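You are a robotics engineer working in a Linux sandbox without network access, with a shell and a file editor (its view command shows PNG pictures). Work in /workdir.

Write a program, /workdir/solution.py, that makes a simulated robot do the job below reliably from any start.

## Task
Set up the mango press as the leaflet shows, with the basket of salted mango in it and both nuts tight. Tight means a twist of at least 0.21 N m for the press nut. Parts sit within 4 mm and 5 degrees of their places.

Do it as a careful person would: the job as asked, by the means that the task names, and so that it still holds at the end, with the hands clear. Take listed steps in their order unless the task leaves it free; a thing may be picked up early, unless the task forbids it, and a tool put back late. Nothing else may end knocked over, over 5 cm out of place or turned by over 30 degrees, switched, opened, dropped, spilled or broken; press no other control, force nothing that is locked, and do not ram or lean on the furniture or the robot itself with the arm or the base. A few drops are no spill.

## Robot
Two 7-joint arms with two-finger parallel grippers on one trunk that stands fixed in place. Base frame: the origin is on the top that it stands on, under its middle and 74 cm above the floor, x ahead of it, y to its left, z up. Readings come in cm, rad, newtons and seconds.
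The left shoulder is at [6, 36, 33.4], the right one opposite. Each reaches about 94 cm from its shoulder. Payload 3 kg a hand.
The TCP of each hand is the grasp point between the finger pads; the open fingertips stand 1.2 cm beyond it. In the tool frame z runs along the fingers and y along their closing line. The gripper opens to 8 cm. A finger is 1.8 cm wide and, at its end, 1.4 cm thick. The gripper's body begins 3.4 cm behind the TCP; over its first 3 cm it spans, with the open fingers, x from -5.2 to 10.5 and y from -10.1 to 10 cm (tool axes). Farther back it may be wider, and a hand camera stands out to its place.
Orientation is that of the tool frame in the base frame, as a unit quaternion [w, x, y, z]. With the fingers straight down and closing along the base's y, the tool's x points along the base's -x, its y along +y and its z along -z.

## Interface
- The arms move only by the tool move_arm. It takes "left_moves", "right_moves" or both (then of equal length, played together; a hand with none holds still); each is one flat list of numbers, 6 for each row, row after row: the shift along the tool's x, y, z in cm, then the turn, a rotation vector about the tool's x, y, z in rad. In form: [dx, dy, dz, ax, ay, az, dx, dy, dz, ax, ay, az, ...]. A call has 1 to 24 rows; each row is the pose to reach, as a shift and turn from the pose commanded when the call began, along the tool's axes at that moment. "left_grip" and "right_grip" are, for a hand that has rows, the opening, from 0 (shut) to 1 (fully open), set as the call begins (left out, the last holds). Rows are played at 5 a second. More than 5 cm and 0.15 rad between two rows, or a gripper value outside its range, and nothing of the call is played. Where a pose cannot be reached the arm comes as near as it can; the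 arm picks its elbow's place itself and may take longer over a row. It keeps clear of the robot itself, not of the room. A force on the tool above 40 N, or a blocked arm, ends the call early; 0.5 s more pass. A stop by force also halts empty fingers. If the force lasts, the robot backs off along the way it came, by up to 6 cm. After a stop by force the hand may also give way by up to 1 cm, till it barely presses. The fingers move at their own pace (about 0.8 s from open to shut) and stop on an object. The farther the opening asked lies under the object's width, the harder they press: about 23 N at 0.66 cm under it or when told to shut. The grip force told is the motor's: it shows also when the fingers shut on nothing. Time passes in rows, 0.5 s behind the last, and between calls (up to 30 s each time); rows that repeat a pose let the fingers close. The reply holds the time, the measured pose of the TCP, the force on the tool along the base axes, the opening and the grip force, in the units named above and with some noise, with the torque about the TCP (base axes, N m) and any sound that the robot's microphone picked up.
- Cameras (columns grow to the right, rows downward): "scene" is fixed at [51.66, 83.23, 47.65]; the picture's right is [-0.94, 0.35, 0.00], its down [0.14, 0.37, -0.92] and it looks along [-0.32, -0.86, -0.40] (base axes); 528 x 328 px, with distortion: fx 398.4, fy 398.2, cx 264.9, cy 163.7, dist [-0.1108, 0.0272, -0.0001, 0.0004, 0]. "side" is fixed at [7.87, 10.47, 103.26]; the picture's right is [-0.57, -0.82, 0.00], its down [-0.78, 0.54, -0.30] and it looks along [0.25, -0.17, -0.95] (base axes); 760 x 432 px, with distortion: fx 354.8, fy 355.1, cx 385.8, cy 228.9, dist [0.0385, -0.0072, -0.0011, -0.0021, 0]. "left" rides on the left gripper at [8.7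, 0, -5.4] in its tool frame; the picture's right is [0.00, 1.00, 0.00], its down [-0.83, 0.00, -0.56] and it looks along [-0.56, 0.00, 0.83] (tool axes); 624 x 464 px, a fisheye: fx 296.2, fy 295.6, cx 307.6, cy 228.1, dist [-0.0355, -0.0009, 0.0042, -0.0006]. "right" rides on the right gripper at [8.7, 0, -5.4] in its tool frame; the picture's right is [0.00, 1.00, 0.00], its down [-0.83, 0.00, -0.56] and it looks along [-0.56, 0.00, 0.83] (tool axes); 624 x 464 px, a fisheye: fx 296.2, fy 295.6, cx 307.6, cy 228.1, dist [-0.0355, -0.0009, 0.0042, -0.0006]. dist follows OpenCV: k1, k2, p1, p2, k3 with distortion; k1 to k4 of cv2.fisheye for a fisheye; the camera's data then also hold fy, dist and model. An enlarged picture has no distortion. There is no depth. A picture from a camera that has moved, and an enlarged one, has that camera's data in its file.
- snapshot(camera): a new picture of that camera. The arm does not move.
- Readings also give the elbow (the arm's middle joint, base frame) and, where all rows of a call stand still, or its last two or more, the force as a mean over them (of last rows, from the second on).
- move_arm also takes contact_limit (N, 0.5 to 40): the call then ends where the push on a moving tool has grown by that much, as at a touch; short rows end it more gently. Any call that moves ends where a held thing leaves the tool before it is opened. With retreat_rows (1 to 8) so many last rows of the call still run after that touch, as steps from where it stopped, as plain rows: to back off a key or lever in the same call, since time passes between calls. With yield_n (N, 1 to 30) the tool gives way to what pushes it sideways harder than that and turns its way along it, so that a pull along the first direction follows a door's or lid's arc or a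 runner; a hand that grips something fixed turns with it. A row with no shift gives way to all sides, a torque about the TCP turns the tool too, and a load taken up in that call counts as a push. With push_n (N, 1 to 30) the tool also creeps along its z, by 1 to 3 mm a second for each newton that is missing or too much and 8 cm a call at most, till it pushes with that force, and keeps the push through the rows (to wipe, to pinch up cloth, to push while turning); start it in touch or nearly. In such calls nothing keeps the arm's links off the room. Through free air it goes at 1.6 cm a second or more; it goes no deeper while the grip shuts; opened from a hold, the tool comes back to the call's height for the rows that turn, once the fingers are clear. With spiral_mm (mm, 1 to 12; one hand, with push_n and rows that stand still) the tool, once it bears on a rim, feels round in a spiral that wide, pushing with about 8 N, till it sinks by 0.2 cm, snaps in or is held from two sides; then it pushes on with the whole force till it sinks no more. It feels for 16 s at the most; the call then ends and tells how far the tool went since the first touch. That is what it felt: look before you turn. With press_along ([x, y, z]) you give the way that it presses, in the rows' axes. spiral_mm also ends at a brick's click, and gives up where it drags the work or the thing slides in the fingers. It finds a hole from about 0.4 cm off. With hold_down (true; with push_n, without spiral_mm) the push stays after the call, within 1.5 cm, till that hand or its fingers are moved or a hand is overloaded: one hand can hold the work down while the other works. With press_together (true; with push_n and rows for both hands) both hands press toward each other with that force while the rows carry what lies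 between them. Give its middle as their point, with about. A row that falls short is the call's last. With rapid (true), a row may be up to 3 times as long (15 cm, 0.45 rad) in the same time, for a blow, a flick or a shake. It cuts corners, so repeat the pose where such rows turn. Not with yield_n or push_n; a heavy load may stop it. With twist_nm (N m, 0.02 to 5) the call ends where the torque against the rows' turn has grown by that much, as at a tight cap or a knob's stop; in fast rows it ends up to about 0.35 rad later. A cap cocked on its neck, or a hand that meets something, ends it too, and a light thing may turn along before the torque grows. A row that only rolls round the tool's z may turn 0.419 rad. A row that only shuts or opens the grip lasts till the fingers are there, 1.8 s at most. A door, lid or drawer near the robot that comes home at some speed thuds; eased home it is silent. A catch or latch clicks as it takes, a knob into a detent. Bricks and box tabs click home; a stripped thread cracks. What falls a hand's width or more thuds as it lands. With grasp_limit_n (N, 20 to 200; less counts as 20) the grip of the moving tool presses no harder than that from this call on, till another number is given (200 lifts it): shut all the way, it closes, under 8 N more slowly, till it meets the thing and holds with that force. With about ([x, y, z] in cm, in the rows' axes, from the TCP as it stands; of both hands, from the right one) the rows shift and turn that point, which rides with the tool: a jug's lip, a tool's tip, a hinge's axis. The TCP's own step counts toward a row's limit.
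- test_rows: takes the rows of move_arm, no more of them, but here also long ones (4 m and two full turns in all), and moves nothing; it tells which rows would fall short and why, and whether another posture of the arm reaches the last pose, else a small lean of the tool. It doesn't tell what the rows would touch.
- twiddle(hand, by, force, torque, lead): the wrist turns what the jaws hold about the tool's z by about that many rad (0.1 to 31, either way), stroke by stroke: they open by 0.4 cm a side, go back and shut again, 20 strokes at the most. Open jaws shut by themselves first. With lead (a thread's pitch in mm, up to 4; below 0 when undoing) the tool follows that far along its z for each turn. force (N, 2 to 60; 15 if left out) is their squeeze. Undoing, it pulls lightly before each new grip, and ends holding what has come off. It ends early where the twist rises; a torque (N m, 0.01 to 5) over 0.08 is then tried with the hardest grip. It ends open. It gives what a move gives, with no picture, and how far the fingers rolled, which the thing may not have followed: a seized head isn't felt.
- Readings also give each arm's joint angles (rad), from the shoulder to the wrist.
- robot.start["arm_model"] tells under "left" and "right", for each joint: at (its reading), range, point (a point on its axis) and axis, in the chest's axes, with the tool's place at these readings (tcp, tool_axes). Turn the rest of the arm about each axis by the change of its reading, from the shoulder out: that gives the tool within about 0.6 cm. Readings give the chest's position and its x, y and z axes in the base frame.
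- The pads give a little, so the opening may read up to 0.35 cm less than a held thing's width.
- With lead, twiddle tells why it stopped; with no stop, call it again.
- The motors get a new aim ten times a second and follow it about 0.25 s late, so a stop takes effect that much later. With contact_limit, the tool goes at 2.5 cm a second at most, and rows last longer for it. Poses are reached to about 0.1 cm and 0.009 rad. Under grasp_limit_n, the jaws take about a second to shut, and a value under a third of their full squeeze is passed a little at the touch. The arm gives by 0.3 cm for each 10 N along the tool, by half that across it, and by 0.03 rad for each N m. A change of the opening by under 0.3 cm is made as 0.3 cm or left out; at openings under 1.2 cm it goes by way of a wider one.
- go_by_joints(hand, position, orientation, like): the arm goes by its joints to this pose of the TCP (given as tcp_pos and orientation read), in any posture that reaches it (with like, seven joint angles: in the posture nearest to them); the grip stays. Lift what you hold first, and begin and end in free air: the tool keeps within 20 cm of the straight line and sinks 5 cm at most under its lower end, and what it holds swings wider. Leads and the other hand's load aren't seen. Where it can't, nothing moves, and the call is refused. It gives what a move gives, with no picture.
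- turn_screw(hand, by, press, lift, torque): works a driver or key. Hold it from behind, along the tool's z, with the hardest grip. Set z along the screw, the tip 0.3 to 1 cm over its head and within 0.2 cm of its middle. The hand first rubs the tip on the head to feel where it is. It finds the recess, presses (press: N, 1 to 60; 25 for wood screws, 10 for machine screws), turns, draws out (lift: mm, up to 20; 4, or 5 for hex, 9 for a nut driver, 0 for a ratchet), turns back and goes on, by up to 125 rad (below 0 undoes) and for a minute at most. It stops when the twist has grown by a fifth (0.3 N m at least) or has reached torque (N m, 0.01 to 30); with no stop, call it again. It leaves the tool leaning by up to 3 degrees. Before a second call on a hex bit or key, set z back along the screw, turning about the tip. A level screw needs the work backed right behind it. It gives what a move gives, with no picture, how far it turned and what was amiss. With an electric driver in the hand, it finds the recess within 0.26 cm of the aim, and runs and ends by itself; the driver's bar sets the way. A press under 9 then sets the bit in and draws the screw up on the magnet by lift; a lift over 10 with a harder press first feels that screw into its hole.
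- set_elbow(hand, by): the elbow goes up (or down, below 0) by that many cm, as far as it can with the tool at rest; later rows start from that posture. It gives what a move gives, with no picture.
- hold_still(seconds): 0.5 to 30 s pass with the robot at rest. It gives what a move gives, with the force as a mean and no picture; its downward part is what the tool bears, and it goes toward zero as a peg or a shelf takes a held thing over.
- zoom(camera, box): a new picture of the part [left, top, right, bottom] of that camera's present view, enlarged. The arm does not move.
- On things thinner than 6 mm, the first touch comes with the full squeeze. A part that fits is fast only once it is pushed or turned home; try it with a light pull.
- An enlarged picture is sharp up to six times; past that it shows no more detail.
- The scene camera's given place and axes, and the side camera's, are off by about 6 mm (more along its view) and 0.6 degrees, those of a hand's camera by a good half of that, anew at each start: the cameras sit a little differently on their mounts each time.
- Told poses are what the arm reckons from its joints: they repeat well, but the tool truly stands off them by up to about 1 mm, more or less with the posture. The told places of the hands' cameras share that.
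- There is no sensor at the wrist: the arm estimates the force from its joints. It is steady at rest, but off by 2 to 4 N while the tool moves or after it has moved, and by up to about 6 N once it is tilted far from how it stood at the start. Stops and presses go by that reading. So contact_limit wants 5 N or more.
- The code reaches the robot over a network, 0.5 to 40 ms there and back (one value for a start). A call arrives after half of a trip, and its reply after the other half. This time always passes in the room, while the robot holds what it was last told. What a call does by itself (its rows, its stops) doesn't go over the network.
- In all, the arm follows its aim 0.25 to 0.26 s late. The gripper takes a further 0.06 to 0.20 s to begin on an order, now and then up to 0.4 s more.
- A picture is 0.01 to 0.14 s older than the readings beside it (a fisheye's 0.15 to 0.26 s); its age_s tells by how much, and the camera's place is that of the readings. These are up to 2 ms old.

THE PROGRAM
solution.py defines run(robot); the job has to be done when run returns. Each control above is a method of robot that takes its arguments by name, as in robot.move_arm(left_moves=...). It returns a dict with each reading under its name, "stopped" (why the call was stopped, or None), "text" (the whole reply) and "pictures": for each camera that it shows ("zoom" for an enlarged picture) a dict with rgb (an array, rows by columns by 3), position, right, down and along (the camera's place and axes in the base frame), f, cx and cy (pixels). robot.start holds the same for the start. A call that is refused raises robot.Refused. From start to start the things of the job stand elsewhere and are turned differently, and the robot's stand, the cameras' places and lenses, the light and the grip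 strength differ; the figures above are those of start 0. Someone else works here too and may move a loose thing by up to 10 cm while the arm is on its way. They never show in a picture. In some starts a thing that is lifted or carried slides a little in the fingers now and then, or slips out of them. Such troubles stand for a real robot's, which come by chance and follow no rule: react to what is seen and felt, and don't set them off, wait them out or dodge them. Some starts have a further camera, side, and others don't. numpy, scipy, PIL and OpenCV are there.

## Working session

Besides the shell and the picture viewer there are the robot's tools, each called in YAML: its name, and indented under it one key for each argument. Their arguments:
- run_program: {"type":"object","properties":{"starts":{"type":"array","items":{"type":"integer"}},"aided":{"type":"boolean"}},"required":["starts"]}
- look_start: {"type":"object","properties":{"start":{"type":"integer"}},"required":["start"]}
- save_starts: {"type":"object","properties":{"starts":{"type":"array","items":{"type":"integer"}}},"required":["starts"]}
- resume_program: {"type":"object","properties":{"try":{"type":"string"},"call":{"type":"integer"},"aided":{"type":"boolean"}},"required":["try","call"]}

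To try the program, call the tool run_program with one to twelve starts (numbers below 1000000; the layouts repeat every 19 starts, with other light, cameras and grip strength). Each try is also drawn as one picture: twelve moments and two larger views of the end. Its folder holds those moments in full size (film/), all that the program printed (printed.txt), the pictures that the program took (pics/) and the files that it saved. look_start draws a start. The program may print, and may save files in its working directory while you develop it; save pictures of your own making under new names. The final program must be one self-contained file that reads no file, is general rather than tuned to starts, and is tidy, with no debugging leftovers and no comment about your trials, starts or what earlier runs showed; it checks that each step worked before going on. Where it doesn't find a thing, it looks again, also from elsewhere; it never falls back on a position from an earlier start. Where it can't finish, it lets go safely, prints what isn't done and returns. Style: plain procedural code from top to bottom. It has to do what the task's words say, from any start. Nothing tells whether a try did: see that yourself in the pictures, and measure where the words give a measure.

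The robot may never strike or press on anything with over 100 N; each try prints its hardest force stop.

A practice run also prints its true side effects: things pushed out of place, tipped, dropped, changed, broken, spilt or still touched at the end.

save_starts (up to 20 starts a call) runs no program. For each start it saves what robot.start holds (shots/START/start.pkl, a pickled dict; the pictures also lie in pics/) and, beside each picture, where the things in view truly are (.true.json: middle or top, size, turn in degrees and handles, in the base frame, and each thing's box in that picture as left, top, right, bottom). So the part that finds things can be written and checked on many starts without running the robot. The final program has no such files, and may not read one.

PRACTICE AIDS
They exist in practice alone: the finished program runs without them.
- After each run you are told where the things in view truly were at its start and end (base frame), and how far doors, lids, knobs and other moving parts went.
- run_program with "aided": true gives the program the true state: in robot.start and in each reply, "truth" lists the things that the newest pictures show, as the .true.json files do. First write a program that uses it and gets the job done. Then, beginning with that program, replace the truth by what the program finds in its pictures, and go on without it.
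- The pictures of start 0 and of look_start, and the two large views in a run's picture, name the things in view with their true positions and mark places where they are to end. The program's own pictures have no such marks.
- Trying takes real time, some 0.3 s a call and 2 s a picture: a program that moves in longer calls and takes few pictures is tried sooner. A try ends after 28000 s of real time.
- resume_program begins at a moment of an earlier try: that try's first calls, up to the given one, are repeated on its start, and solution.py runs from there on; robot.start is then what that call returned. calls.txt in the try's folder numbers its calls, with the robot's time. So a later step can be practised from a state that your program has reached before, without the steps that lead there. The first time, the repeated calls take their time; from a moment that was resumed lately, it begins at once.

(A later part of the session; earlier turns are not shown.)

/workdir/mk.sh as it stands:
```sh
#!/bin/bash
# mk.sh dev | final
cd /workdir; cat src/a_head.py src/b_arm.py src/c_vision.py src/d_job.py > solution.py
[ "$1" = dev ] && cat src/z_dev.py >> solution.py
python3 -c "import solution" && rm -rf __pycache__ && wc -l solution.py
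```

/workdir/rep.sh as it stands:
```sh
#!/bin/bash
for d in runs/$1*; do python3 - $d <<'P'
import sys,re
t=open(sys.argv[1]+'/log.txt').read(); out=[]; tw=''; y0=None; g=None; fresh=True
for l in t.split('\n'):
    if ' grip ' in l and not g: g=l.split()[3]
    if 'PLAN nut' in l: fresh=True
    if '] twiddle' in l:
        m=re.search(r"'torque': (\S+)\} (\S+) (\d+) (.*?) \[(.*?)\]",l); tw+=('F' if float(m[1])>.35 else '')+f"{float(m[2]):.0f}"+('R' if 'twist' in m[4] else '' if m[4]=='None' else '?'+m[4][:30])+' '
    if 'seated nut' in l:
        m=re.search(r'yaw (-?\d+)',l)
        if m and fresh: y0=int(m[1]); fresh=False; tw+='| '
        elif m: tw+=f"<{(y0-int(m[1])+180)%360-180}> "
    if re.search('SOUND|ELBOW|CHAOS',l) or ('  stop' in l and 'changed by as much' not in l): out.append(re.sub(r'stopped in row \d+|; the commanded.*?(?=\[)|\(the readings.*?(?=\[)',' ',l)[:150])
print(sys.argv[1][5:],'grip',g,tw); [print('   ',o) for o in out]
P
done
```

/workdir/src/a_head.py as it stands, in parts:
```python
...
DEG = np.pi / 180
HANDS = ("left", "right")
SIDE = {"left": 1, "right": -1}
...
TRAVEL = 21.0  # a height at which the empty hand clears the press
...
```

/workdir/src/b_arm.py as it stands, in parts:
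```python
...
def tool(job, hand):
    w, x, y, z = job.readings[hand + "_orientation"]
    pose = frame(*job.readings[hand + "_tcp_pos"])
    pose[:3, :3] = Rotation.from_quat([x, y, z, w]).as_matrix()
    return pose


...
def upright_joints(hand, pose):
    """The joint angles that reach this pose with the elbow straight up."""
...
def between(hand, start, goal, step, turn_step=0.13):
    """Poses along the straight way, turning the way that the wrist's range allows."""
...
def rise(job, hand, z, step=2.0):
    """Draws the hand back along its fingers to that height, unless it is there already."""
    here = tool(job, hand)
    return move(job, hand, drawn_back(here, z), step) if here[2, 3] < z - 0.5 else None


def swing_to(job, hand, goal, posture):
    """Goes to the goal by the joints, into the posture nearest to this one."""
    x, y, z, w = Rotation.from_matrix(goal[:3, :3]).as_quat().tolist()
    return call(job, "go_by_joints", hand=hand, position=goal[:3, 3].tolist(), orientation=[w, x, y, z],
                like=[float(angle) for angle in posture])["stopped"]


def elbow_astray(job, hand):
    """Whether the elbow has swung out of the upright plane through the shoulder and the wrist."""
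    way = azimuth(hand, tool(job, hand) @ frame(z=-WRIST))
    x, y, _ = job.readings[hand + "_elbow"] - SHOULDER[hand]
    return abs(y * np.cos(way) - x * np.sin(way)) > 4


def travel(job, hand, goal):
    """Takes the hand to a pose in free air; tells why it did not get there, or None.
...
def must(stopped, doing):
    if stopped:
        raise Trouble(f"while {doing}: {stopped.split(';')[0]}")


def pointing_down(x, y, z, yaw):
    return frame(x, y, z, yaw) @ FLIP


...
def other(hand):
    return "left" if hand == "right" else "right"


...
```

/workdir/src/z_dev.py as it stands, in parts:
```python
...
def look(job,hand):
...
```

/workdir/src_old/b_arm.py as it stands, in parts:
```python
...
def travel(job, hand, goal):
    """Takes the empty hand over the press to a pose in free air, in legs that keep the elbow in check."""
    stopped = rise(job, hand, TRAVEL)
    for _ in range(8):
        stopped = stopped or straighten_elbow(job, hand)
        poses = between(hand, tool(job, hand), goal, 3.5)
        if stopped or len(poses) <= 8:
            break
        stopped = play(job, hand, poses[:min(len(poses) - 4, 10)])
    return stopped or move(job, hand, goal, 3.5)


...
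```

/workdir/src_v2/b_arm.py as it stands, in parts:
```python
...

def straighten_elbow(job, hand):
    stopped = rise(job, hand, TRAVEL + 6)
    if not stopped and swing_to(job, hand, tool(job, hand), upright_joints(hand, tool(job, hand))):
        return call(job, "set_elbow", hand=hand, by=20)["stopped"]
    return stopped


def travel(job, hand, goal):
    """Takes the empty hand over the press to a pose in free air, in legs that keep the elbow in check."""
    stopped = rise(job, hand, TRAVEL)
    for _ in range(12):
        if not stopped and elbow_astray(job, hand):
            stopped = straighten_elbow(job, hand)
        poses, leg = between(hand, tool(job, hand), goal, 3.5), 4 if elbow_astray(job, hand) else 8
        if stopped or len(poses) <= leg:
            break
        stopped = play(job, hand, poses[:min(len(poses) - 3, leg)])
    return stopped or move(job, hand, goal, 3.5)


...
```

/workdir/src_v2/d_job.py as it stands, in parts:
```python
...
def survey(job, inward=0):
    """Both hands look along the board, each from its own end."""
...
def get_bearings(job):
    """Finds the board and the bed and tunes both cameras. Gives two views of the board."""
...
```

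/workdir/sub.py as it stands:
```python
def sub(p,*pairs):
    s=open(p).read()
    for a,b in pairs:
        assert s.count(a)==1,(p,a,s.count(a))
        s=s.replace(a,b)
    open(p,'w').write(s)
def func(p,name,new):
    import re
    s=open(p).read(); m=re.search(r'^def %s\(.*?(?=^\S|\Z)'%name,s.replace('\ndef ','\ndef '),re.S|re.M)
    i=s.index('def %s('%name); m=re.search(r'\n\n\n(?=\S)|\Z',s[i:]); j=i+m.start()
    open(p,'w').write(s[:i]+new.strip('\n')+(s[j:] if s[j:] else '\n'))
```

```bash
cd /workdir; ./rep.sh 061 | cut -c1-200 | awk '/ELBOW/{n++; if(n>12) next} {print}'; grep -H "go_by_joints\|REFUSED" runs/061_*/log.txt | cut -c1-250 | head -40; grep -B6 -A8 "fell short" runs/061_start91/log.txt | cut -c1-220
```

```text
061_start104 grip 35.0 | <0> 18 <-75> 18 <-154> 3R <10> <10> <15> <15> <15> <16> <16> <17> <17> | <0> <0> 18 <-78> 18 <-156> <-156> 7 <12> <12> <12> <16> <16> <18> <20> <21> <21> <21> <21> 
    [118 p15]   stop REFUSED go_by_joints was refused (it found no way there; nothing moved)
    [216 p29]   stop REFUSED go_by_joints was refused (it found no way there; nothing moved)
    [957 p77]   stop move_arm   (left hand): the torque grew by the amount asked [33.1, -14.19, 17.3] [-1.1, -1.5, 1.3]
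061_start69 grip 29.2 | <0> 18 <-78> 18 <-157> 6R <12> <12> <14> <14> <14> <14> <14> <16> <16> | <0> 18 <-77> 18 <-152> 3R <9> <9> <14> <14> <16> <17> <18> <18> <18> 
    [73 p8]   stop REFUSED go_by_joints was refused (it found no way there; nothing moved)
    [250 p31]   stop move_arm   (right hand): the held thing left the tool [35.02, 33.35, 22.15] [-1.1, 0.7, -1.4]
    [250 p31] SOUND heard: thud
    [397 p52]   stop move_arm   (left hand): it sank and bears again, or is held from two sides [32.98, -2.11, 15.15] [0.1, -1.1, -1.3]
061_start89 grip 26.6 | <0> 18 <-75> 18 <-153> 3R <9> <9> <15> <17> <17> <17> <17> <18> <18> | <0> 18 <-78> 18 <-154> 7 <42> <42> <42> <42> <42> <43> <43> <43> <43> <43> 
    [233 p29]   stop REFUSED go_by_joints was refused (it found no way there; nothing moved)
    [355 p47]   stop REFUSED go_by_joints was refused (it found no way there; nothing moved)
    [683 p67] ELBOW gap 1.8 [2.0, -46.8, 64.02] [17.02, -2.47, 33.0]
    [929 p79]   stop move_arm   (right hand): the torque grew by the amount asked [28.06, -4.36, 17.32] [0.5, 1.5, -0.2]
061_start91 grip 20.1 | <0> 18 <-72> 18 <-149> 3R <10> <10> <13> <13> <15> <15> <15> <16> <16> | <0> 18 <-80> 18 <-159> 2R <10> <10> <15> <16> <16> <17> <18> <18> <18> 
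    [737 p69]   stop move_arm   (left hand): the held thing left the tool [18.2, 1.83, 7.84] [-0.1, 0.2, -2.3]
061_start92 grip 40.8 | <0> 18 <-75> 18 <-155> 6R <8> <8> <15> <15> <15> <16> <16> <18> <18> | <0> 18 <-76> 18 <-155> 3R <10> <10> <16> <16> <18> <18> <19> <19> <19> 
    [680 p63] ELBOW gap 3.1 [-3.9, -45.71, 62.99] [29.95, -13.19, 33.05]
061_start93 grip 42.2 | <0> 18 <-78> 18 <-151> 3R <10> <10> <16> <17> <17> <18> <19> <19> <19> | <0> 18 <-74> 18 <-160> 5R <10> <10> <15> <15> <16> <16> <17> <17> <17> 
    [90 p10]   stop move_arm   (left hand): the held thing left the tool [28.27, 11.66, 11.35] [-2.0, 2.8, -2.1]
    [143 p17]   stop REFUSED go_by_joints was refused (it found no way there; nothing moved)
    [245 p31]   stop REFUSED go_by_joints was refused (it found no way there; nothing moved)
    [377 p47]   stop move_arm   (left hand): the held thing left the tool [23.62, -26.75, 8.22] [-0.6, 0.9, -0.3]
061_start94 grip 27.8 | <0> 18 <-81> 18 <-180> 7 <12> <12> <12> <12> <16> <17> <17> <17> <19> <20> <20> | <0> 18 <-78> 18 <-155> 3R <33> <33> <41> <43> <44> <45> <45> <45> <45> 
    [131 p15] ELBOW gap 2.5 [-1.09, -41.21, 64.88] [35.65, -12.78, 33.02]
    [622 p60]   stop move_arm   (left hand): the torque grew by the amount asked [27.97, 16.06, 17.35] [-0.1, -0.1, -1.9]
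runs/061_start104/log.txt:[118 p15]   stop REFUSED go_by_joints was refused (it found no way there; nothing moved)
runs/061_start104/log.txt:[216 p29]   stop REFUSED go_by_joints was refused (it found no way there; nothing moved)
runs/061_start69/log.txt:[73 p8]   stop REFUSED go_by_joints was refused (it found no way there; nothing moved)
runs/061_start89/log.txt:[233 p29]   stop REFUSED go_by_joints was refused (it found no way there; nothing moved)
runs/061_start89/log.txt:[355 p47]   stop REFUSED go_by_joints was refused (it found no way there; nothing moved)
runs/061_start93/log.txt:[143 p17]   stop REFUSED go_by_joints was refused (it found no way there; nothing moved)
runs/061_start93/log.txt:[245 p31]   stop REFUSED go_by_joints was refused (it found no way there; nothing moved)
runs/061_start93/log.txt:[861 p77] go_by_joints ('left', [9.89, 28.2, 64.91], [9.59, 28.29, 64.9], [0.34, 0.01, 0.83, 2.06, -0.01, 1.07, -1.04]) 
runs/061_start93/log.txt:[943 p78] go_by_joints ('left', [9.99, 28.18, 64.91], [9.71, 28.29, 64.91], [0.27, 0.01, 0.89, 2.06, -0.01, 1.07, -1.04]) 
runs/061_start93/log.txt:[999 p80] go_by_joints ('left', [9.62, 28.29, 64.91], [9.59, 28.39, 64.99], [0.24, 0.01, 0.93, 2.07, -0.01, 1.06, -1.04]) 
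runs/061_start93/log.txt:[1018 p81] go_by_joints ('left', [9.4, 28.42, 65.0], [9.71, 28.41, 64.9], [0.16, 0.01, 1.0, 2.07, -0.02, 1.07, -0.87]) 
runs/061_start93/log.txt:[1036 p82] go_by_joints ('left', [10.0, 28.39, 64.91], [9.59, 28.31, 64.89], [0.39, 0.01, 0.77, 2.06, -0.01, 1.07, -0.7]) 
runs/061_start93/log.txt:[1054 p83] go_by_joints ('left', [9.57, 28.32, 64.9], [9.53, 28.41, 65.01], [0.28, 0.01, 0.88, 2.07, -0.0, 1.06, -0.54]) 
runs/061_start93/log.txt:[1072 p84] go_by_joints ('left', [9.51, 28.41, 64.98], [9.72, 28.41, 64.91], [0.11, 0.01, 1.06, 2.07, -0.01, 1.07, -0.36]) 
[319 p38]   stop move_arm stopped in row 15 (right hand): the force on the tool changed by as much as was asked; the commanded pose now  [27.95, -1.56, 12.87] [-1.7, 1.4, 2.0]
[320 p39]   held block [0.03, -0.04, 3.48] [0.05, -0.1, 0.0] foot 9.39 0.53 open 4.0 err [0.01, 0.1, 0.09] tilt 0 yaw -81
[324 p40]   press [28.01, -1.64, 0.89] 0.1 0.51 err [0.01, 0.06, 0.09] tilt 0 yaw 0
[324 p40]   seated block [0.09, -0.02, -0.15] 1.1 0.55 err [0.03, 0.15, -0.06] tilt 0 yaw -81
[329 p40]   no: left hand would fall short: row 2 (row 2: the arm would meet the other arm; short by 1.6 cm and 0.035 rad; ano
[329 p40] PLAN bar left [18.73, -20.89, 2.2] -90 -> -90 lean 0 cost 5.1 room 2.1
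[333 p40] LET GO while going to the bar: the arm fell short
[333 p40]   no: left hand would fall short: row 1, 2 (row 1: the arm would meet the other arm; short by 12.4 cm and 0.0 rad; a
[333 p40]   no: left hand would fall short: row 1, 2 (row 1: the arm would meet the other arm; short by 13.3 cm and 0.14 rad; 
[333 p40]   no: left hand would fall short: row 1, 2 (row 1: the arm would meet the other arm; short by 13.4 cm and 0.0 rad; n
[333 p40]   no: left hand would fall short: row 1, 2 (row 1: the arm would meet the other arm; short by 14.2 cm and 0.244 rad;
[333 p40]   no: left hand would fall short: row 1, 2 (row 1: the arm would meet the other arm; short by 12.1 cm and 0.0 rad; a
[333 p40]   no: left hand would fall short: row 1, 2 (row 1: the arm would meet the other arm; short by 14.8 cm and 0.14 rad; 
[333 p40]   no: left hand would fall short: row 3, 4 (row 3: the arm would meet the other arm; short by 4.3 cm and 1.082 rad; 
[333 p40]   no: left hand would fall short: row 1, 2 (row 1: the arm would meet the other arm; short by 12.0 cm and 0.14 rad; 
```

```bash
cd /workdir && cp src/z_dev.py /tmp/z_dev_new.py && cp src_v2/{a_head,b_arm,d_job}.py src/ && python3 - <<'E'
from sub import *
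func('src/d_job.py','survey','''def survey(job, inward=0):
    """Both hands look along the board, each from its own end. Going by the joints keeps the elbows upright."""
    for hand in (job.hand, other(job.hand)):
        vantage = pointing_down(44, (27 - inward) * SIDE[hand], 34, -90 * DEG * SIDE[hand])
        if rise(job, hand, TRAVEL + 6) or swing_to(job, hand, vantage, upright_joints(hand, vantage)):
            must(travel(job, hand, vantage), "going to look at the board")
    return [look(job, hand) for hand in HANDS]
''')
E
diff src_v2/d_job.py src/d_job.py; cat > src/t_elb.py <<'E'


def run(robot):
    job = Record(robot=robot, readings=robot.start, hand="left",
                 mount={hand: np.eye(4) for hand in HANDS}, white={hand: np.ones(3) for hand in HANDS},
                 board=None, bed=None, loose=[], built=[], tried=[], carried=None, upset=None)
    global call
    inner, worst, stops = call, [0.0], []
    def call(job, control, **a):
        r = inner(job, control, **a)
        if "right_elbow" in r: worst[0] = min(worst[0], r["right_elbow"][1])
        if r.get("stopped"): stops.append(r["stopped"][:80])
        return r
    get_bearings(job)
    survey(job); survey(job, 7); survey(job, -5)
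    print("least elbow gap", round(worst[0] - job.board[1, 3] + 52, 1), stops)
E
./mkt.sh elb ''
```

```text
4c4
<     """Both hands look along the board, each from its own end."""
---
>     """Both hands look along the board, each from its own end. Going by the joints keeps the elbows upright."""
7c7
<         if travel(job, hand, vantage):
---
>         if rise(job, hand, TRAVEL + 6) or swing_to(job, hand, vantage, upright_joints(hand, vantage)):
```

run_program:
  starts: [94,75,56,37,18,89]
  aided: true

```text
start 94: the program ran to its end; ended at 72 s after 65 calls; force stops 0; side effects: none; picture: runs/062_start94/film.png
truly, at the start (base frame, cm): brine dish middle [33.2, 27.8, 2.1], turned -90.0 degrees; mango basket middle [33.7, -9.5, 4.3], turned -111.0 degrees; pressing plate middle [22.2, 24.8, 2.3], turned -76.0 degrees; pressure block middle [31.6, 37.1, 3.5], turned -137.0 degrees; press bar middle [17.3, -17.4, 1.6], turned 109.0 degrees; press nut middle [25.0, -12.5, 1.5], turned -74.0 degrees; press nut middle [31.4, -22.1, 1.5], turned 158.0 degrees; mango press leaflet middle [55.3, 9.6, 13.3], turned -90.0 degrees; press bed middle [28.0, 8.3, 8.6], turned -90.0 degrees; press work board middle [28.0, 8.3, 0.4], turned -90.0 degrees
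truly, at the end (base frame, cm): brine dish middle [33.2, 27.8, 2.1], turned -90.0 degrees; mango basket middle [33.7, -9.5, 4.3], turned -111.0 degrees; pressing plate middle [22.2, 24.8, 2.3], turned -76.0 degrees; pressure block middle [31.6, 37.1, 3.5], turned -137.0 degrees; press bar middle [17.3, -17.4, 1.6], turned 109.0 degrees; press nut middle [25.0, -12.5, 1.5], turned -74.0 degrees; press nut middle [31.4, -22.1, 1.5], turned 158.0 degrees; mango press leaflet middle [55.3, 9.6, 13.3], turned -90.0 degrees; press bed middle [28.0, 8.3, 8.6], turned -90.0 degrees; press work board middle [28.0, 8.3, 0.4], turned -90.0 degrees
least elbow gap 4.9 []

start 75: the program ran to its end; ended at 74 s after 67 calls; force stops 0; side effects: none; picture: runs/062_start75/film.png
truly, at the start (base frame, cm): brine dish middle [33.2, 27.8, 2.1], turned -90.0 degrees; mango basket middle [33.7, -9.5, 4.3], turned -111.0 degrees; pressing plate middle [22.2, 24.8, 2.3], turned -76.0 degrees; pressure block middle [31.6, 37.1, 3.5], turned -137.0 degrees; press bar middle [17.3, -17.4, 1.6], turned 109.0 degrees; press nut middle [25.0, -12.5, 1.5], turned -75.0 degrees; press nut middle [31.4, -22.1, 1.5], turned 158.0 degrees; mango press leaflet middle [55.3, 9.6, 13.3], turned -90.0 degrees; press bed middle [28.0, 8.3, 8.6], turned -90.0 degrees; press work board middle [28.0, 8.3, 0.4], turned -90.0 degrees
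truly, at the end (base frame, cm): brine dish middle [33.2, 27.8, 2.1], turned -90.0 degrees; mango basket middle [33.7, -9.5, 4.3], turned -111.0 degrees; pressing plate middle [22.2, 24.8, 2.3], turned -76.0 degrees; pressure block middle [31.6, 37.1, 3.5], turned -137.0 degrees; press bar middle [17.3, -17.4, 1.6], turned 109.0 degrees; press nut middle [25.0, -12.5, 1.5], turned -75.0 degrees; press nut middle [31.4, -22.1, 1.5], turned 158.0 degrees; mango press leaflet middle [55.3, 9.6, 13.3], turned -90.0 degrees; press bed middle [28.0, 8.3, 8.6], turned -90.0 degrees; press work board middle [28.0, 8.3, 0.4], turned -90.0 degrees
least elbow gap 4.9 []

start 56: the program ran to its end; ended at 72 s after 66 calls; force stops 0; side effects: none; picture: runs/062_start56/film.png
truly, at the start (base frame, cm): brine dish middle [33.2, 27.8, 2.1], turned -90.0 degrees; mango basket middle [33.7, -9.5, 4.3], turned -111.0 degrees; pressing plate middle [22.2, 24.8, 2.3], turned -76.0 degrees; pressure block middle [31.6, 37.1, 3.5], turned -137.0 degrees; press bar middle [17.3, -17.4, 1.6], turned 109.0 degrees; press nut middle [25.0, -12.5, 1.5], turned -74.0 degrees; press nut middle [31.4, -22.1, 1.5], turned 158.0 degrees; mango press leaflet middle [55.3, 9.6, 13.3], turned -90.0 degrees; press bed middle [28.0, 8.3, 8.6], turned -90.0 degrees; press work board middle [28.0, 8.3, 0.4], turned -90.0 degrees
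truly, at the end (base frame, cm): brine dish middle [33.2, 27.8, 2.1], turned -90.0 degrees; mango basket middle [33.7, -9.5, 4.3], turned -111.0 degrees; pressing plate middle [22.2, 24.8, 2.3], turned -76.0 degrees; pressure block middle [31.6, 37.1, 3.5], turned -137.0 degrees; press bar middle [17.3, -17.4, 1.6], turned 109.0 degrees; press nut middle [25.0, -12.5, 1.5], turned -74.0 degrees; press nut middle [31.4, -22.1, 1.5], turned 158.0 degrees; mango press leaflet middle [55.3, 9.6, 13.3], turned -90.0 degrees; press bed middle [28.0, 8.3, 8.6], turned -90.0 degrees; press work board middle [28.0, 8.3, 0.4], turned -90.0 degrees
least elbow gap 5.0 []

start 37: the program ran to its end; ended at 71 s after 66 calls; force stops 0; side effects: none; picture: runs/062_start37/film.png
truly, at the start (base frame, cm): brine dish middle [33.2, 27.8, 2.1], turned -90.0 degrees; mango basket middle [33.7, -9.5, 4.3], turned -111.0 degrees; pressing plate middle [22.2, 24.8, 2.3], turned -76.0 degrees; pressure block middle [31.6, 37.1, 3.5], turned -137.0 degrees; press bar middle [17.3, -17.4, 1.6], turned 109.0 degrees; press nut middle [25.0, -12.5, 1.5], turned -75.0 degrees; press nut middle [31.4, -22.1, 1.5], turned 158.0 degrees; mango press leaflet middle [55.3, 9.6, 13.3], turned -90.0 degrees; press bed middle [28.0, 8.3, 8.6], turned -90.0 degrees; press work board middle [28.0, 8.3, 0.4], turned -90.0 degrees
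truly, at the end (base frame, cm): brine dish middle [33.2, 27.8, 2.1], turned -90.0 degrees; mango basket middle [33.7, -9.5, 4.3], turned -111.0 degrees; pressing plate middle [22.2, 24.8, 2.3], turned -76.0 degrees; pressure block middle [31.6, 37.1, 3.5], turned -137.0 degrees; press bar middle [17.3, -17.4, 1.6], turned 109.0 degrees; press nut middle [25.0, -12.5, 1.5], turned -75.0 degrees; press nut middle [31.4, -22.1, 1.5], turned 158.0 degrees; mango press leaflet middle [55.3, 9.6, 13.3], turned -90.0 degrees; press bed middle [28.0, 8.3, 8.6], turned -90.0 degrees; press work board middle [28.0, 8.3, 0.4], turned -90.0 degrees
least elbow gap 4.6 []

start 18: the program ran to its end; ended at 93 s after 82 calls; force stops 0; side effects: none; picture: runs/062_start18/film.png
truly, at the start (base frame, cm): brine dish middle [33.2, 27.8, 2.1], turned -90.0 degrees; mango basket middle [33.7, -9.5, 4.3], turned -111.0 degrees; pressing plate middle [22.2, 24.8, 2.3], turned -76.0 degrees; pressure block middle [31.6, 37.1, 3.5], turned -137.0 degrees; press bar middle [17.3, -17.4, 1.6], turned 109.0 degrees; press nut middle [25.0, -12.5, 1.5], turned -75.0 degrees; press nut middle [31.4, -22.1, 1.5], turned 158.0 degrees; mango press leaflet middle [55.3, 9.6, 13.3], turned -90.0 degrees; press bed middle [28.0, 8.3, 8.6], turned -90.0 degrees; press work board middle [28.0, 8.3, 0.4], turned -90.0 degrees
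truly, at the end (base frame, cm): brine dish middle [33.2, 27.8, 2.1], turned -90.0 degrees; mango basket middle [33.7, -9.5, 4.3], turned -111.0 degrees; pressing plate middle [22.2, 24.8, 2.3], turned -76.0 degrees; pressure block middle [31.6, 37.1, 3.5], turned -137.0 degrees; press bar middle [17.3, -17.4, 1.6], turned 109.0 degrees; press nut middle [25.0, -12.5, 1.5], turned -75.0 degrees; press nut middle [31.4, -22.1, 1.5], turned 158.0 degrees; mango press leaflet middle [55.3, 9.6, 13.3], turned -90.0 degrees; press bed middle [28.0, 8.3, 8.6], turned -90.0 degrees; press work board middle [28.0, 8.3, 0.4], turned -90.0 degrees
least elbow gap 5.5 []

start 89: the program ran to its end; ended at 76 s after 68 calls; force stops 0; side effects: none; picture: runs/062_start89/film.png
truly, at the start (base frame, cm): brine dish middle [33.2, 22.8, 2.1], turned -90.0 degrees; mango basket middle [33.8, -16.2, 4.3], turned -90.0 degrees; pressing plate middle [21.0, 21.8, 2.3], turned -90.0 degrees; pressure block middle [32.0, 32.7, 3.5], turned -116.0 degrees; press bar middle [18.8, -18.9, 1.6], turned -90.0 degrees; press nut middle [33.3, -26.8, 1.5], turned 42.0 degrees; press nut middle [17.1, -2.5, 1.5], turned -106.0 degrees; mango press leaflet middle [53.8, -8.0, 13.3], turned -89.0 degrees; press bed middle [28.0, 3.3, 8.6], turned -90.0 degrees; press work board middle [28.0, 3.3, 0.4], turned -90.0 degrees
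truly, at the end (base frame, cm): brine dish middle [33.2, 22.8, 2.1], turned -90.0 degrees; mango basket middle [33.8, -16.2, 4.3], turned -90.0 degrees; pressing plate middle [21.0, 21.8, 2.3], turned -90.0 degrees; pressure block middle [32.0, 32.7, 3.5], turned -116.0 degrees; press bar middle [18.8, -18.9, 1.6], turned -90.0 degrees; press nut middle [33.3, -26.8, 1.5], turned 42.0 degrees; press nut middle [17.1, -2.5, 1.5], turned -106.0 degrees; mango press leaflet middle [53.8, -8.0, 13.3], turned -89.0 degrees
least elbow gap 8.7 []
```

```bash
cd /workdir; ./mk.sh dev; for r in 061_start89 061_start94; do echo == $r; tac runs/$r/log.txt | awk '{print} /PLAN nut/{exit}' | tac | grep -v "  press\|upturned" | cut -c1-200; done
```

```text
1403 solution.py
== 061_start89
[680 p67] PLAN nut right [17.06, -2.49, 2.15] 20 -> 90 lean 0 cost 5.9 room 1.5
[683 p67] ELBOW gap 1.8 [2.0, -46.8, 64.02] [17.02, -2.47, 33.0]
[687 p68]   locate nut [17.01, -2.46, 0.8] 0.79 err [-0.09, 0.04, -0.0] tilt 0 yaw -106
[698 p69]   locate nut [17.13, -2.42, 0.81] 0.63 err [0.03, 0.08, 0.01] tilt 0 yaw -106
[704 p69]   grip 27.1 2.92
[708 p70]   held nut [-0.04, 0.06, 1.32] [0.01, -0.06, -0.0] foot 19.66 0.55 open 2.92 err [0.02, 0.09, -0.04] tilt 0 yaw -106
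[710 p71]   held nut [-0.02, 0.07, 1.31] [-0.01, -0.19, 0.0] foot 19.67 0.57 open 2.92 err [0.0, 0.1, -0.03] tilt 0 yaw -106
[713 p72]   held nut [-0.13, 0.08, 1.28] [0.01, -0.11, 0.0] foot 19.75 0.66 open 2.92 err [-0.04, 0.09, 0.05] tilt 0 yaw -36
[716 p73]   held nut [-0.12, 0.08, 1.27] [0.01, -0.18, 0.0] foot 17.32 0.69 open 2.92 err [-0.1, 0.12, 0.02] tilt 1 yaw -36
[721 p73]   stop move_arm stopped in row 5 (right hand): the force on the tool changed by as much as was asked; the commanded pose now l [28.05, -4.37, 17.46] [1.7, 2.1, 0.1]
[722 p74]   held nut [-0.12, 0.07, 1.26] [0.02, -0.12, 0.0] foot 16.2 0.62 open 2.92 err [-0.12, 0.04, 0.1] tilt 0 yaw -37
[725 p75]   seated nut [0.02, 0.01, 0.03] 0.3 0.59 err [-0.09, 0.02, 0.03] tilt 0 yaw -37
[728 p76]   seated nut [-0.03, -0.03, 0.09] 0.6 0.63 err [-0.06, -0.01, 0.13] tilt 0 yaw -37
[798 p76] twiddle {'hand': 'right', 'by': 17.5, 'lead': 1.25, 'torque': 0.24} 17.506 7 None [28.04, -4.38, 16.93] [0.9, 1.0, -1.1] [0.1, 0.03, 0.01]
[803 p77]   seated nut [-0.02, 0.01, 0.12] 0.6 0.59 err [-0.08, -0.02, 0.08] tilt 0 yaw 41
[872 p77] twiddle {'hand': 'right', 'by': 17.5, 'lead': 1.25, 'torque': 0.24} 17.506 7 None [28.08, -4.37, 17.03] [2.2, 0.7, 0.1] [-0.04, 0.14, 0.06]
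[876 p78]   seated nut [0.02, -0.01, 0.06] 0.8 0.58 err [-0.07, 0.04, 0.05] tilt 0 yaw 117
[915 p78] twiddle {'hand': 'right', 'by': 7.0, 'lead': 1.25, 'torque': 0.24} 6.999 5 None [28.14, -4.24, 17.29] [1.0, -0.3, 0.9] [0.12, 0.03, -0.03]
[920 p79]   seated nut [0.02, -0.03, 0.01] 0.5 0.57 err [-0.04, 0.12, 0.02] tilt 0 yaw -79
[928 p79]   grip 27.1 2.85
[929 p79]   stop move_arm stopped in row 2 (right hand): the torque grew by the amount asked; the commanded pose is now the measured one [28.06, -4.36, 17.32] [0.5, 1.5, -0.2]
[933 p80]   after seated nut err [-0.08, 0.1, 0.01] tilt 0 yaw -79 bed [([28.1, 3.4], 0)]
[934 p81]   seated nut [-0.06, -0.02, 0.11] 0.9 0.64 err [-0.08, 0.01, 0.11] tilt 0 yaw -79
[941 p81]   grip 26.9 2.85
[947 p82]   seated nut [-0.02, -0.04, 0.05] 1.0 0.6 err [-0.1, 0.02, 0.05] tilt 0 yaw -79
[954 p82]   grip 26.7 2.92
[961 p83]   seated nut [-0.04, 0.01, 0.1] 0.7 0.6 err [-0.05, 0.01, 0.11] tilt 0 yaw -79
[969 p83]   grip 26.9 2.92
[975 p84]   seated nut [-0.06, -0.03, 0.11] 1.0 0.62 err [-0.02, -0.02, 0.1] tilt 0 yaw -80
[983 p84]   grip 27.0 2.85
[990 p85]   seated nut [-0.06, -0.03, 0.13] 1.0 0.6 err [-0.04, 0.04, 0.1] tilt 0 yaw -80
[998 p85]   grip 27.1 2.92
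[1004 p86]   seated nut [-0.05, -0.03, 0.13] 0.9 0.62 err [-0.07, 0.03, 0.1] tilt 0 yaw -80
[1012 p86]   grip 26.6 2.92
[1018 p87]   after seated nut err [-0.11, 0.08, -0.03] tilt 0 yaw -80 bed [([28.1, 3.3], -1)]
[1019 p88]   seated nut [-0.08, -0.04, 0.12] 0.9 0.63 err [-0.08, -0.04, 0.12] tilt 0 yaw -80
== 061_start94
[733 p69] PLAN nut left [24.95, -12.54, 2.29] -120 -> -120 lean 10 cost 4.7 room 3.0
[741 p70]   locate nut [24.88, -12.51, 0.8] 0.66 err [-0.12, -0.01, -0.0] tilt 0 yaw -74
[753 p71]   locate nut [24.92, -12.57, 0.79] 0.6 err [-0.08, -0.07, -0.01] tilt 0 yaw -74
[758 p71]   grip 28.5 2.85
[762 p72]   held nut [-0.23, -0.01, 1.46] [0.0, -0.07, 0.0] foot 19.47 0.58 open 2.85 err [-0.03, -0.08, 0.07] tilt 1 yaw -75
[764 p73]   held nut [-0.22, -0.02, 1.48] [0.01, -0.05, 0.0] foot 19.65 0.58 open 2.85 err [-0.01, -0.07, 0.05] tilt 1 yaw -75
[767 p74]   held nut [-0.26, -0.03, 1.45] [0.04, 0.1, 0.0] foot 19.77 0.72 open 2.85 err [-0.04, -0.1, 0.07] tilt 1 yaw -75
[771 p75]   held nut [-0.29, -0.07, 1.46] [0.04, 0.05, 0.0] foot 17.22 0.66 open 2.85 err [-0.1, -0.08, 0.02] tilt 1 yaw -75
[775 p75]   stop move_arm stopped in row 5 (left hand): the force on the tool changed by as much as was asked; the commanded pose now li [27.88, 0.69, 17.67] [0.4, 0.1, -0.4]
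[776 p76]   held nut [-0.28, -0.02, 1.42] [0.03, -0.0, 0.0] foot 16.29 0.66 open 2.85 err [-0.07, -0.06, 0.09] tilt 0 yaw -75
[780 p77]   seated nut [-0.05, 0.01, 0.03] 0.3 0.67 err [-0.08, -0.09, -0.01] tilt 0 yaw -75
[783 p78]   seated nut [0.0, 0.01, 0.15] 0.4 0.72 err [-0.09, -0.03, 0.08] tilt 0 yaw -75
[851 p78] twiddle {'hand': 'left', 'by': 17.5, 'lead': 1.25, 'torque': 0.24} 17.506 7 None [27.9, 0.76, 16.81] [-0.9, 0.7, -1.3] [-0.24, -0.11, 0.03]
[856 p79]   seated nut [0.05, 0.01, 0.11] 0.5 0.72 err [-0.06, 0.0, 0.1] tilt 0 yaw 3
[926 p79] twiddle {'hand': 'left', 'by': 17.5, 'lead': 1.25, 'torque': 0.24} 17.506 7 None [27.86, 0.78, 16.93] [0.6, 0.9, -1.2] [-0.3, -0.01, 0.0]
[932 p80]   seated nut [0.02, 0.0, 0.08] 0.6 0.65 err [-0.1, -0.02, 0.12] tilt 0 yaw 80
[963 p80] twiddle {'hand': 'left', 'by': 7.0, 'lead': 1.25, 'torque': 0.24} 3.037 4 the twist at the wrist rose to the torque asked for [27.87, 0.77, 17.16] [0.3, 0.7, -0.6] [-0.15, -0.07, 0.0]
[967 p81]   after seated nut err [-0.1, -0.05, 0.05] tilt 0 yaw -108 bed [([27.9, 8.6], 0)]
[968 p82]   seated nut [0.08, 0.01, 0.09] 0.7 0.68 err [-0.09, 0.06, 0.13] tilt 0 yaw -108
[976 p82]   grip 28.2 2.88
[982 p83]   seated nut [0.04, 0.01, 0.05] 0.6 0.66 err [-0.02, 0.05, 0.09] tilt 0 yaw -116
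[989 p83]   grip 28.1 2.92
[996 p84]   seated nut [0.02, 0.01, 0.04] 0.4 0.65 err [-0.03, -0.0, 0.06] tilt 0 yaw -118
[1007 p84]   grip 28.4 2.88
[1013 p85]   seated nut [-0.01, 0.03, 0.01] 0.3 0.62 err [-0.07, -0.08, 0.02] tilt 0 yaw -119
[1020 p85]   grip 28.2 2.92
[1027 p86]   seated nut [0.02, 0.04, 0.03] 0.5 0.64 err [-0.12, -0.04, 0.03] tilt 0 yaw -120
[1034 p86]   grip 27.7 2.88
[1040 p87]   seated nut [0.06, 0.01, 0.07] 0.6 0.62 err [-0.07, 0.1, 0.08] tilt 0 yaw -120
[1049 p87]   grip 27.9 2.9
[1056 p88]   after seated nut err [-0.06, 0.04, 0.01] tilt 0 yaw -120 bed [([27.8, 8.4], -2)]
[1057 p89]   seated nut [0.03, 0.0, 0.05] 0.4 0.66 err [-0.07, 0.05, 0.08] tilt 0 yaw -120
```

```bash
cd /workdir && python3 - <<'E'
from sub import *
sub('src/b_arm.py',('''        poses, leg = between(hand, tool(job, hand), goal, 3.5), 4 if elbow_astray(job, hand) else 8
''','''        poses = between(hand, tool(job, hand), goal, 3.5)
        leg = 4 if elbow_astray(job, hand) else 8
'''),('''def straighten_elbow(job, hand):
''','''def straighten_elbow(job, hand):
    """Brings the elbow upright, with the hand high enough to sink a little on the way."""
'''))
E
./mk.sh final; cp solution.py final_v2.py
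awk 'length>120{print FILENAME": "FNR}' solution.py; grep -n -i "truth\|pickle\|open(\|debug\|todo\|trial\|start [0-9]\|run [0-9]\|DEV" solution.py; grep -n "print(" solution.py; python3 -m pyflakes solution.py 2>/dev/null; python3 - <<'E'
import ast,re
s=open('/workdir/solution.py').read(); t=ast.parse(s)
for n in t.body:
    names=[n.name] if isinstance(n,(ast.FunctionDef,ast.ClassDef)) else [x.id for a in getattr(n,'targets',[]) for x in ast.walk(a) if isinstance(x,ast.Name)]
    for x in names:
        if len(re.findall(r'\b'+x+r'\b',s))<2 and x!='run': print('unused',x)
E
```

```text
1323 solution.py
1302:            print(f"Trying the {name} again: {trouble}.")
1319:        print("The mango press is set up, and both nuts are tight.")
1322:        print(f"Stopped: {trouble}. Not done: {', '.join(name for name, _ in steps[len(job.built):])}.")
```

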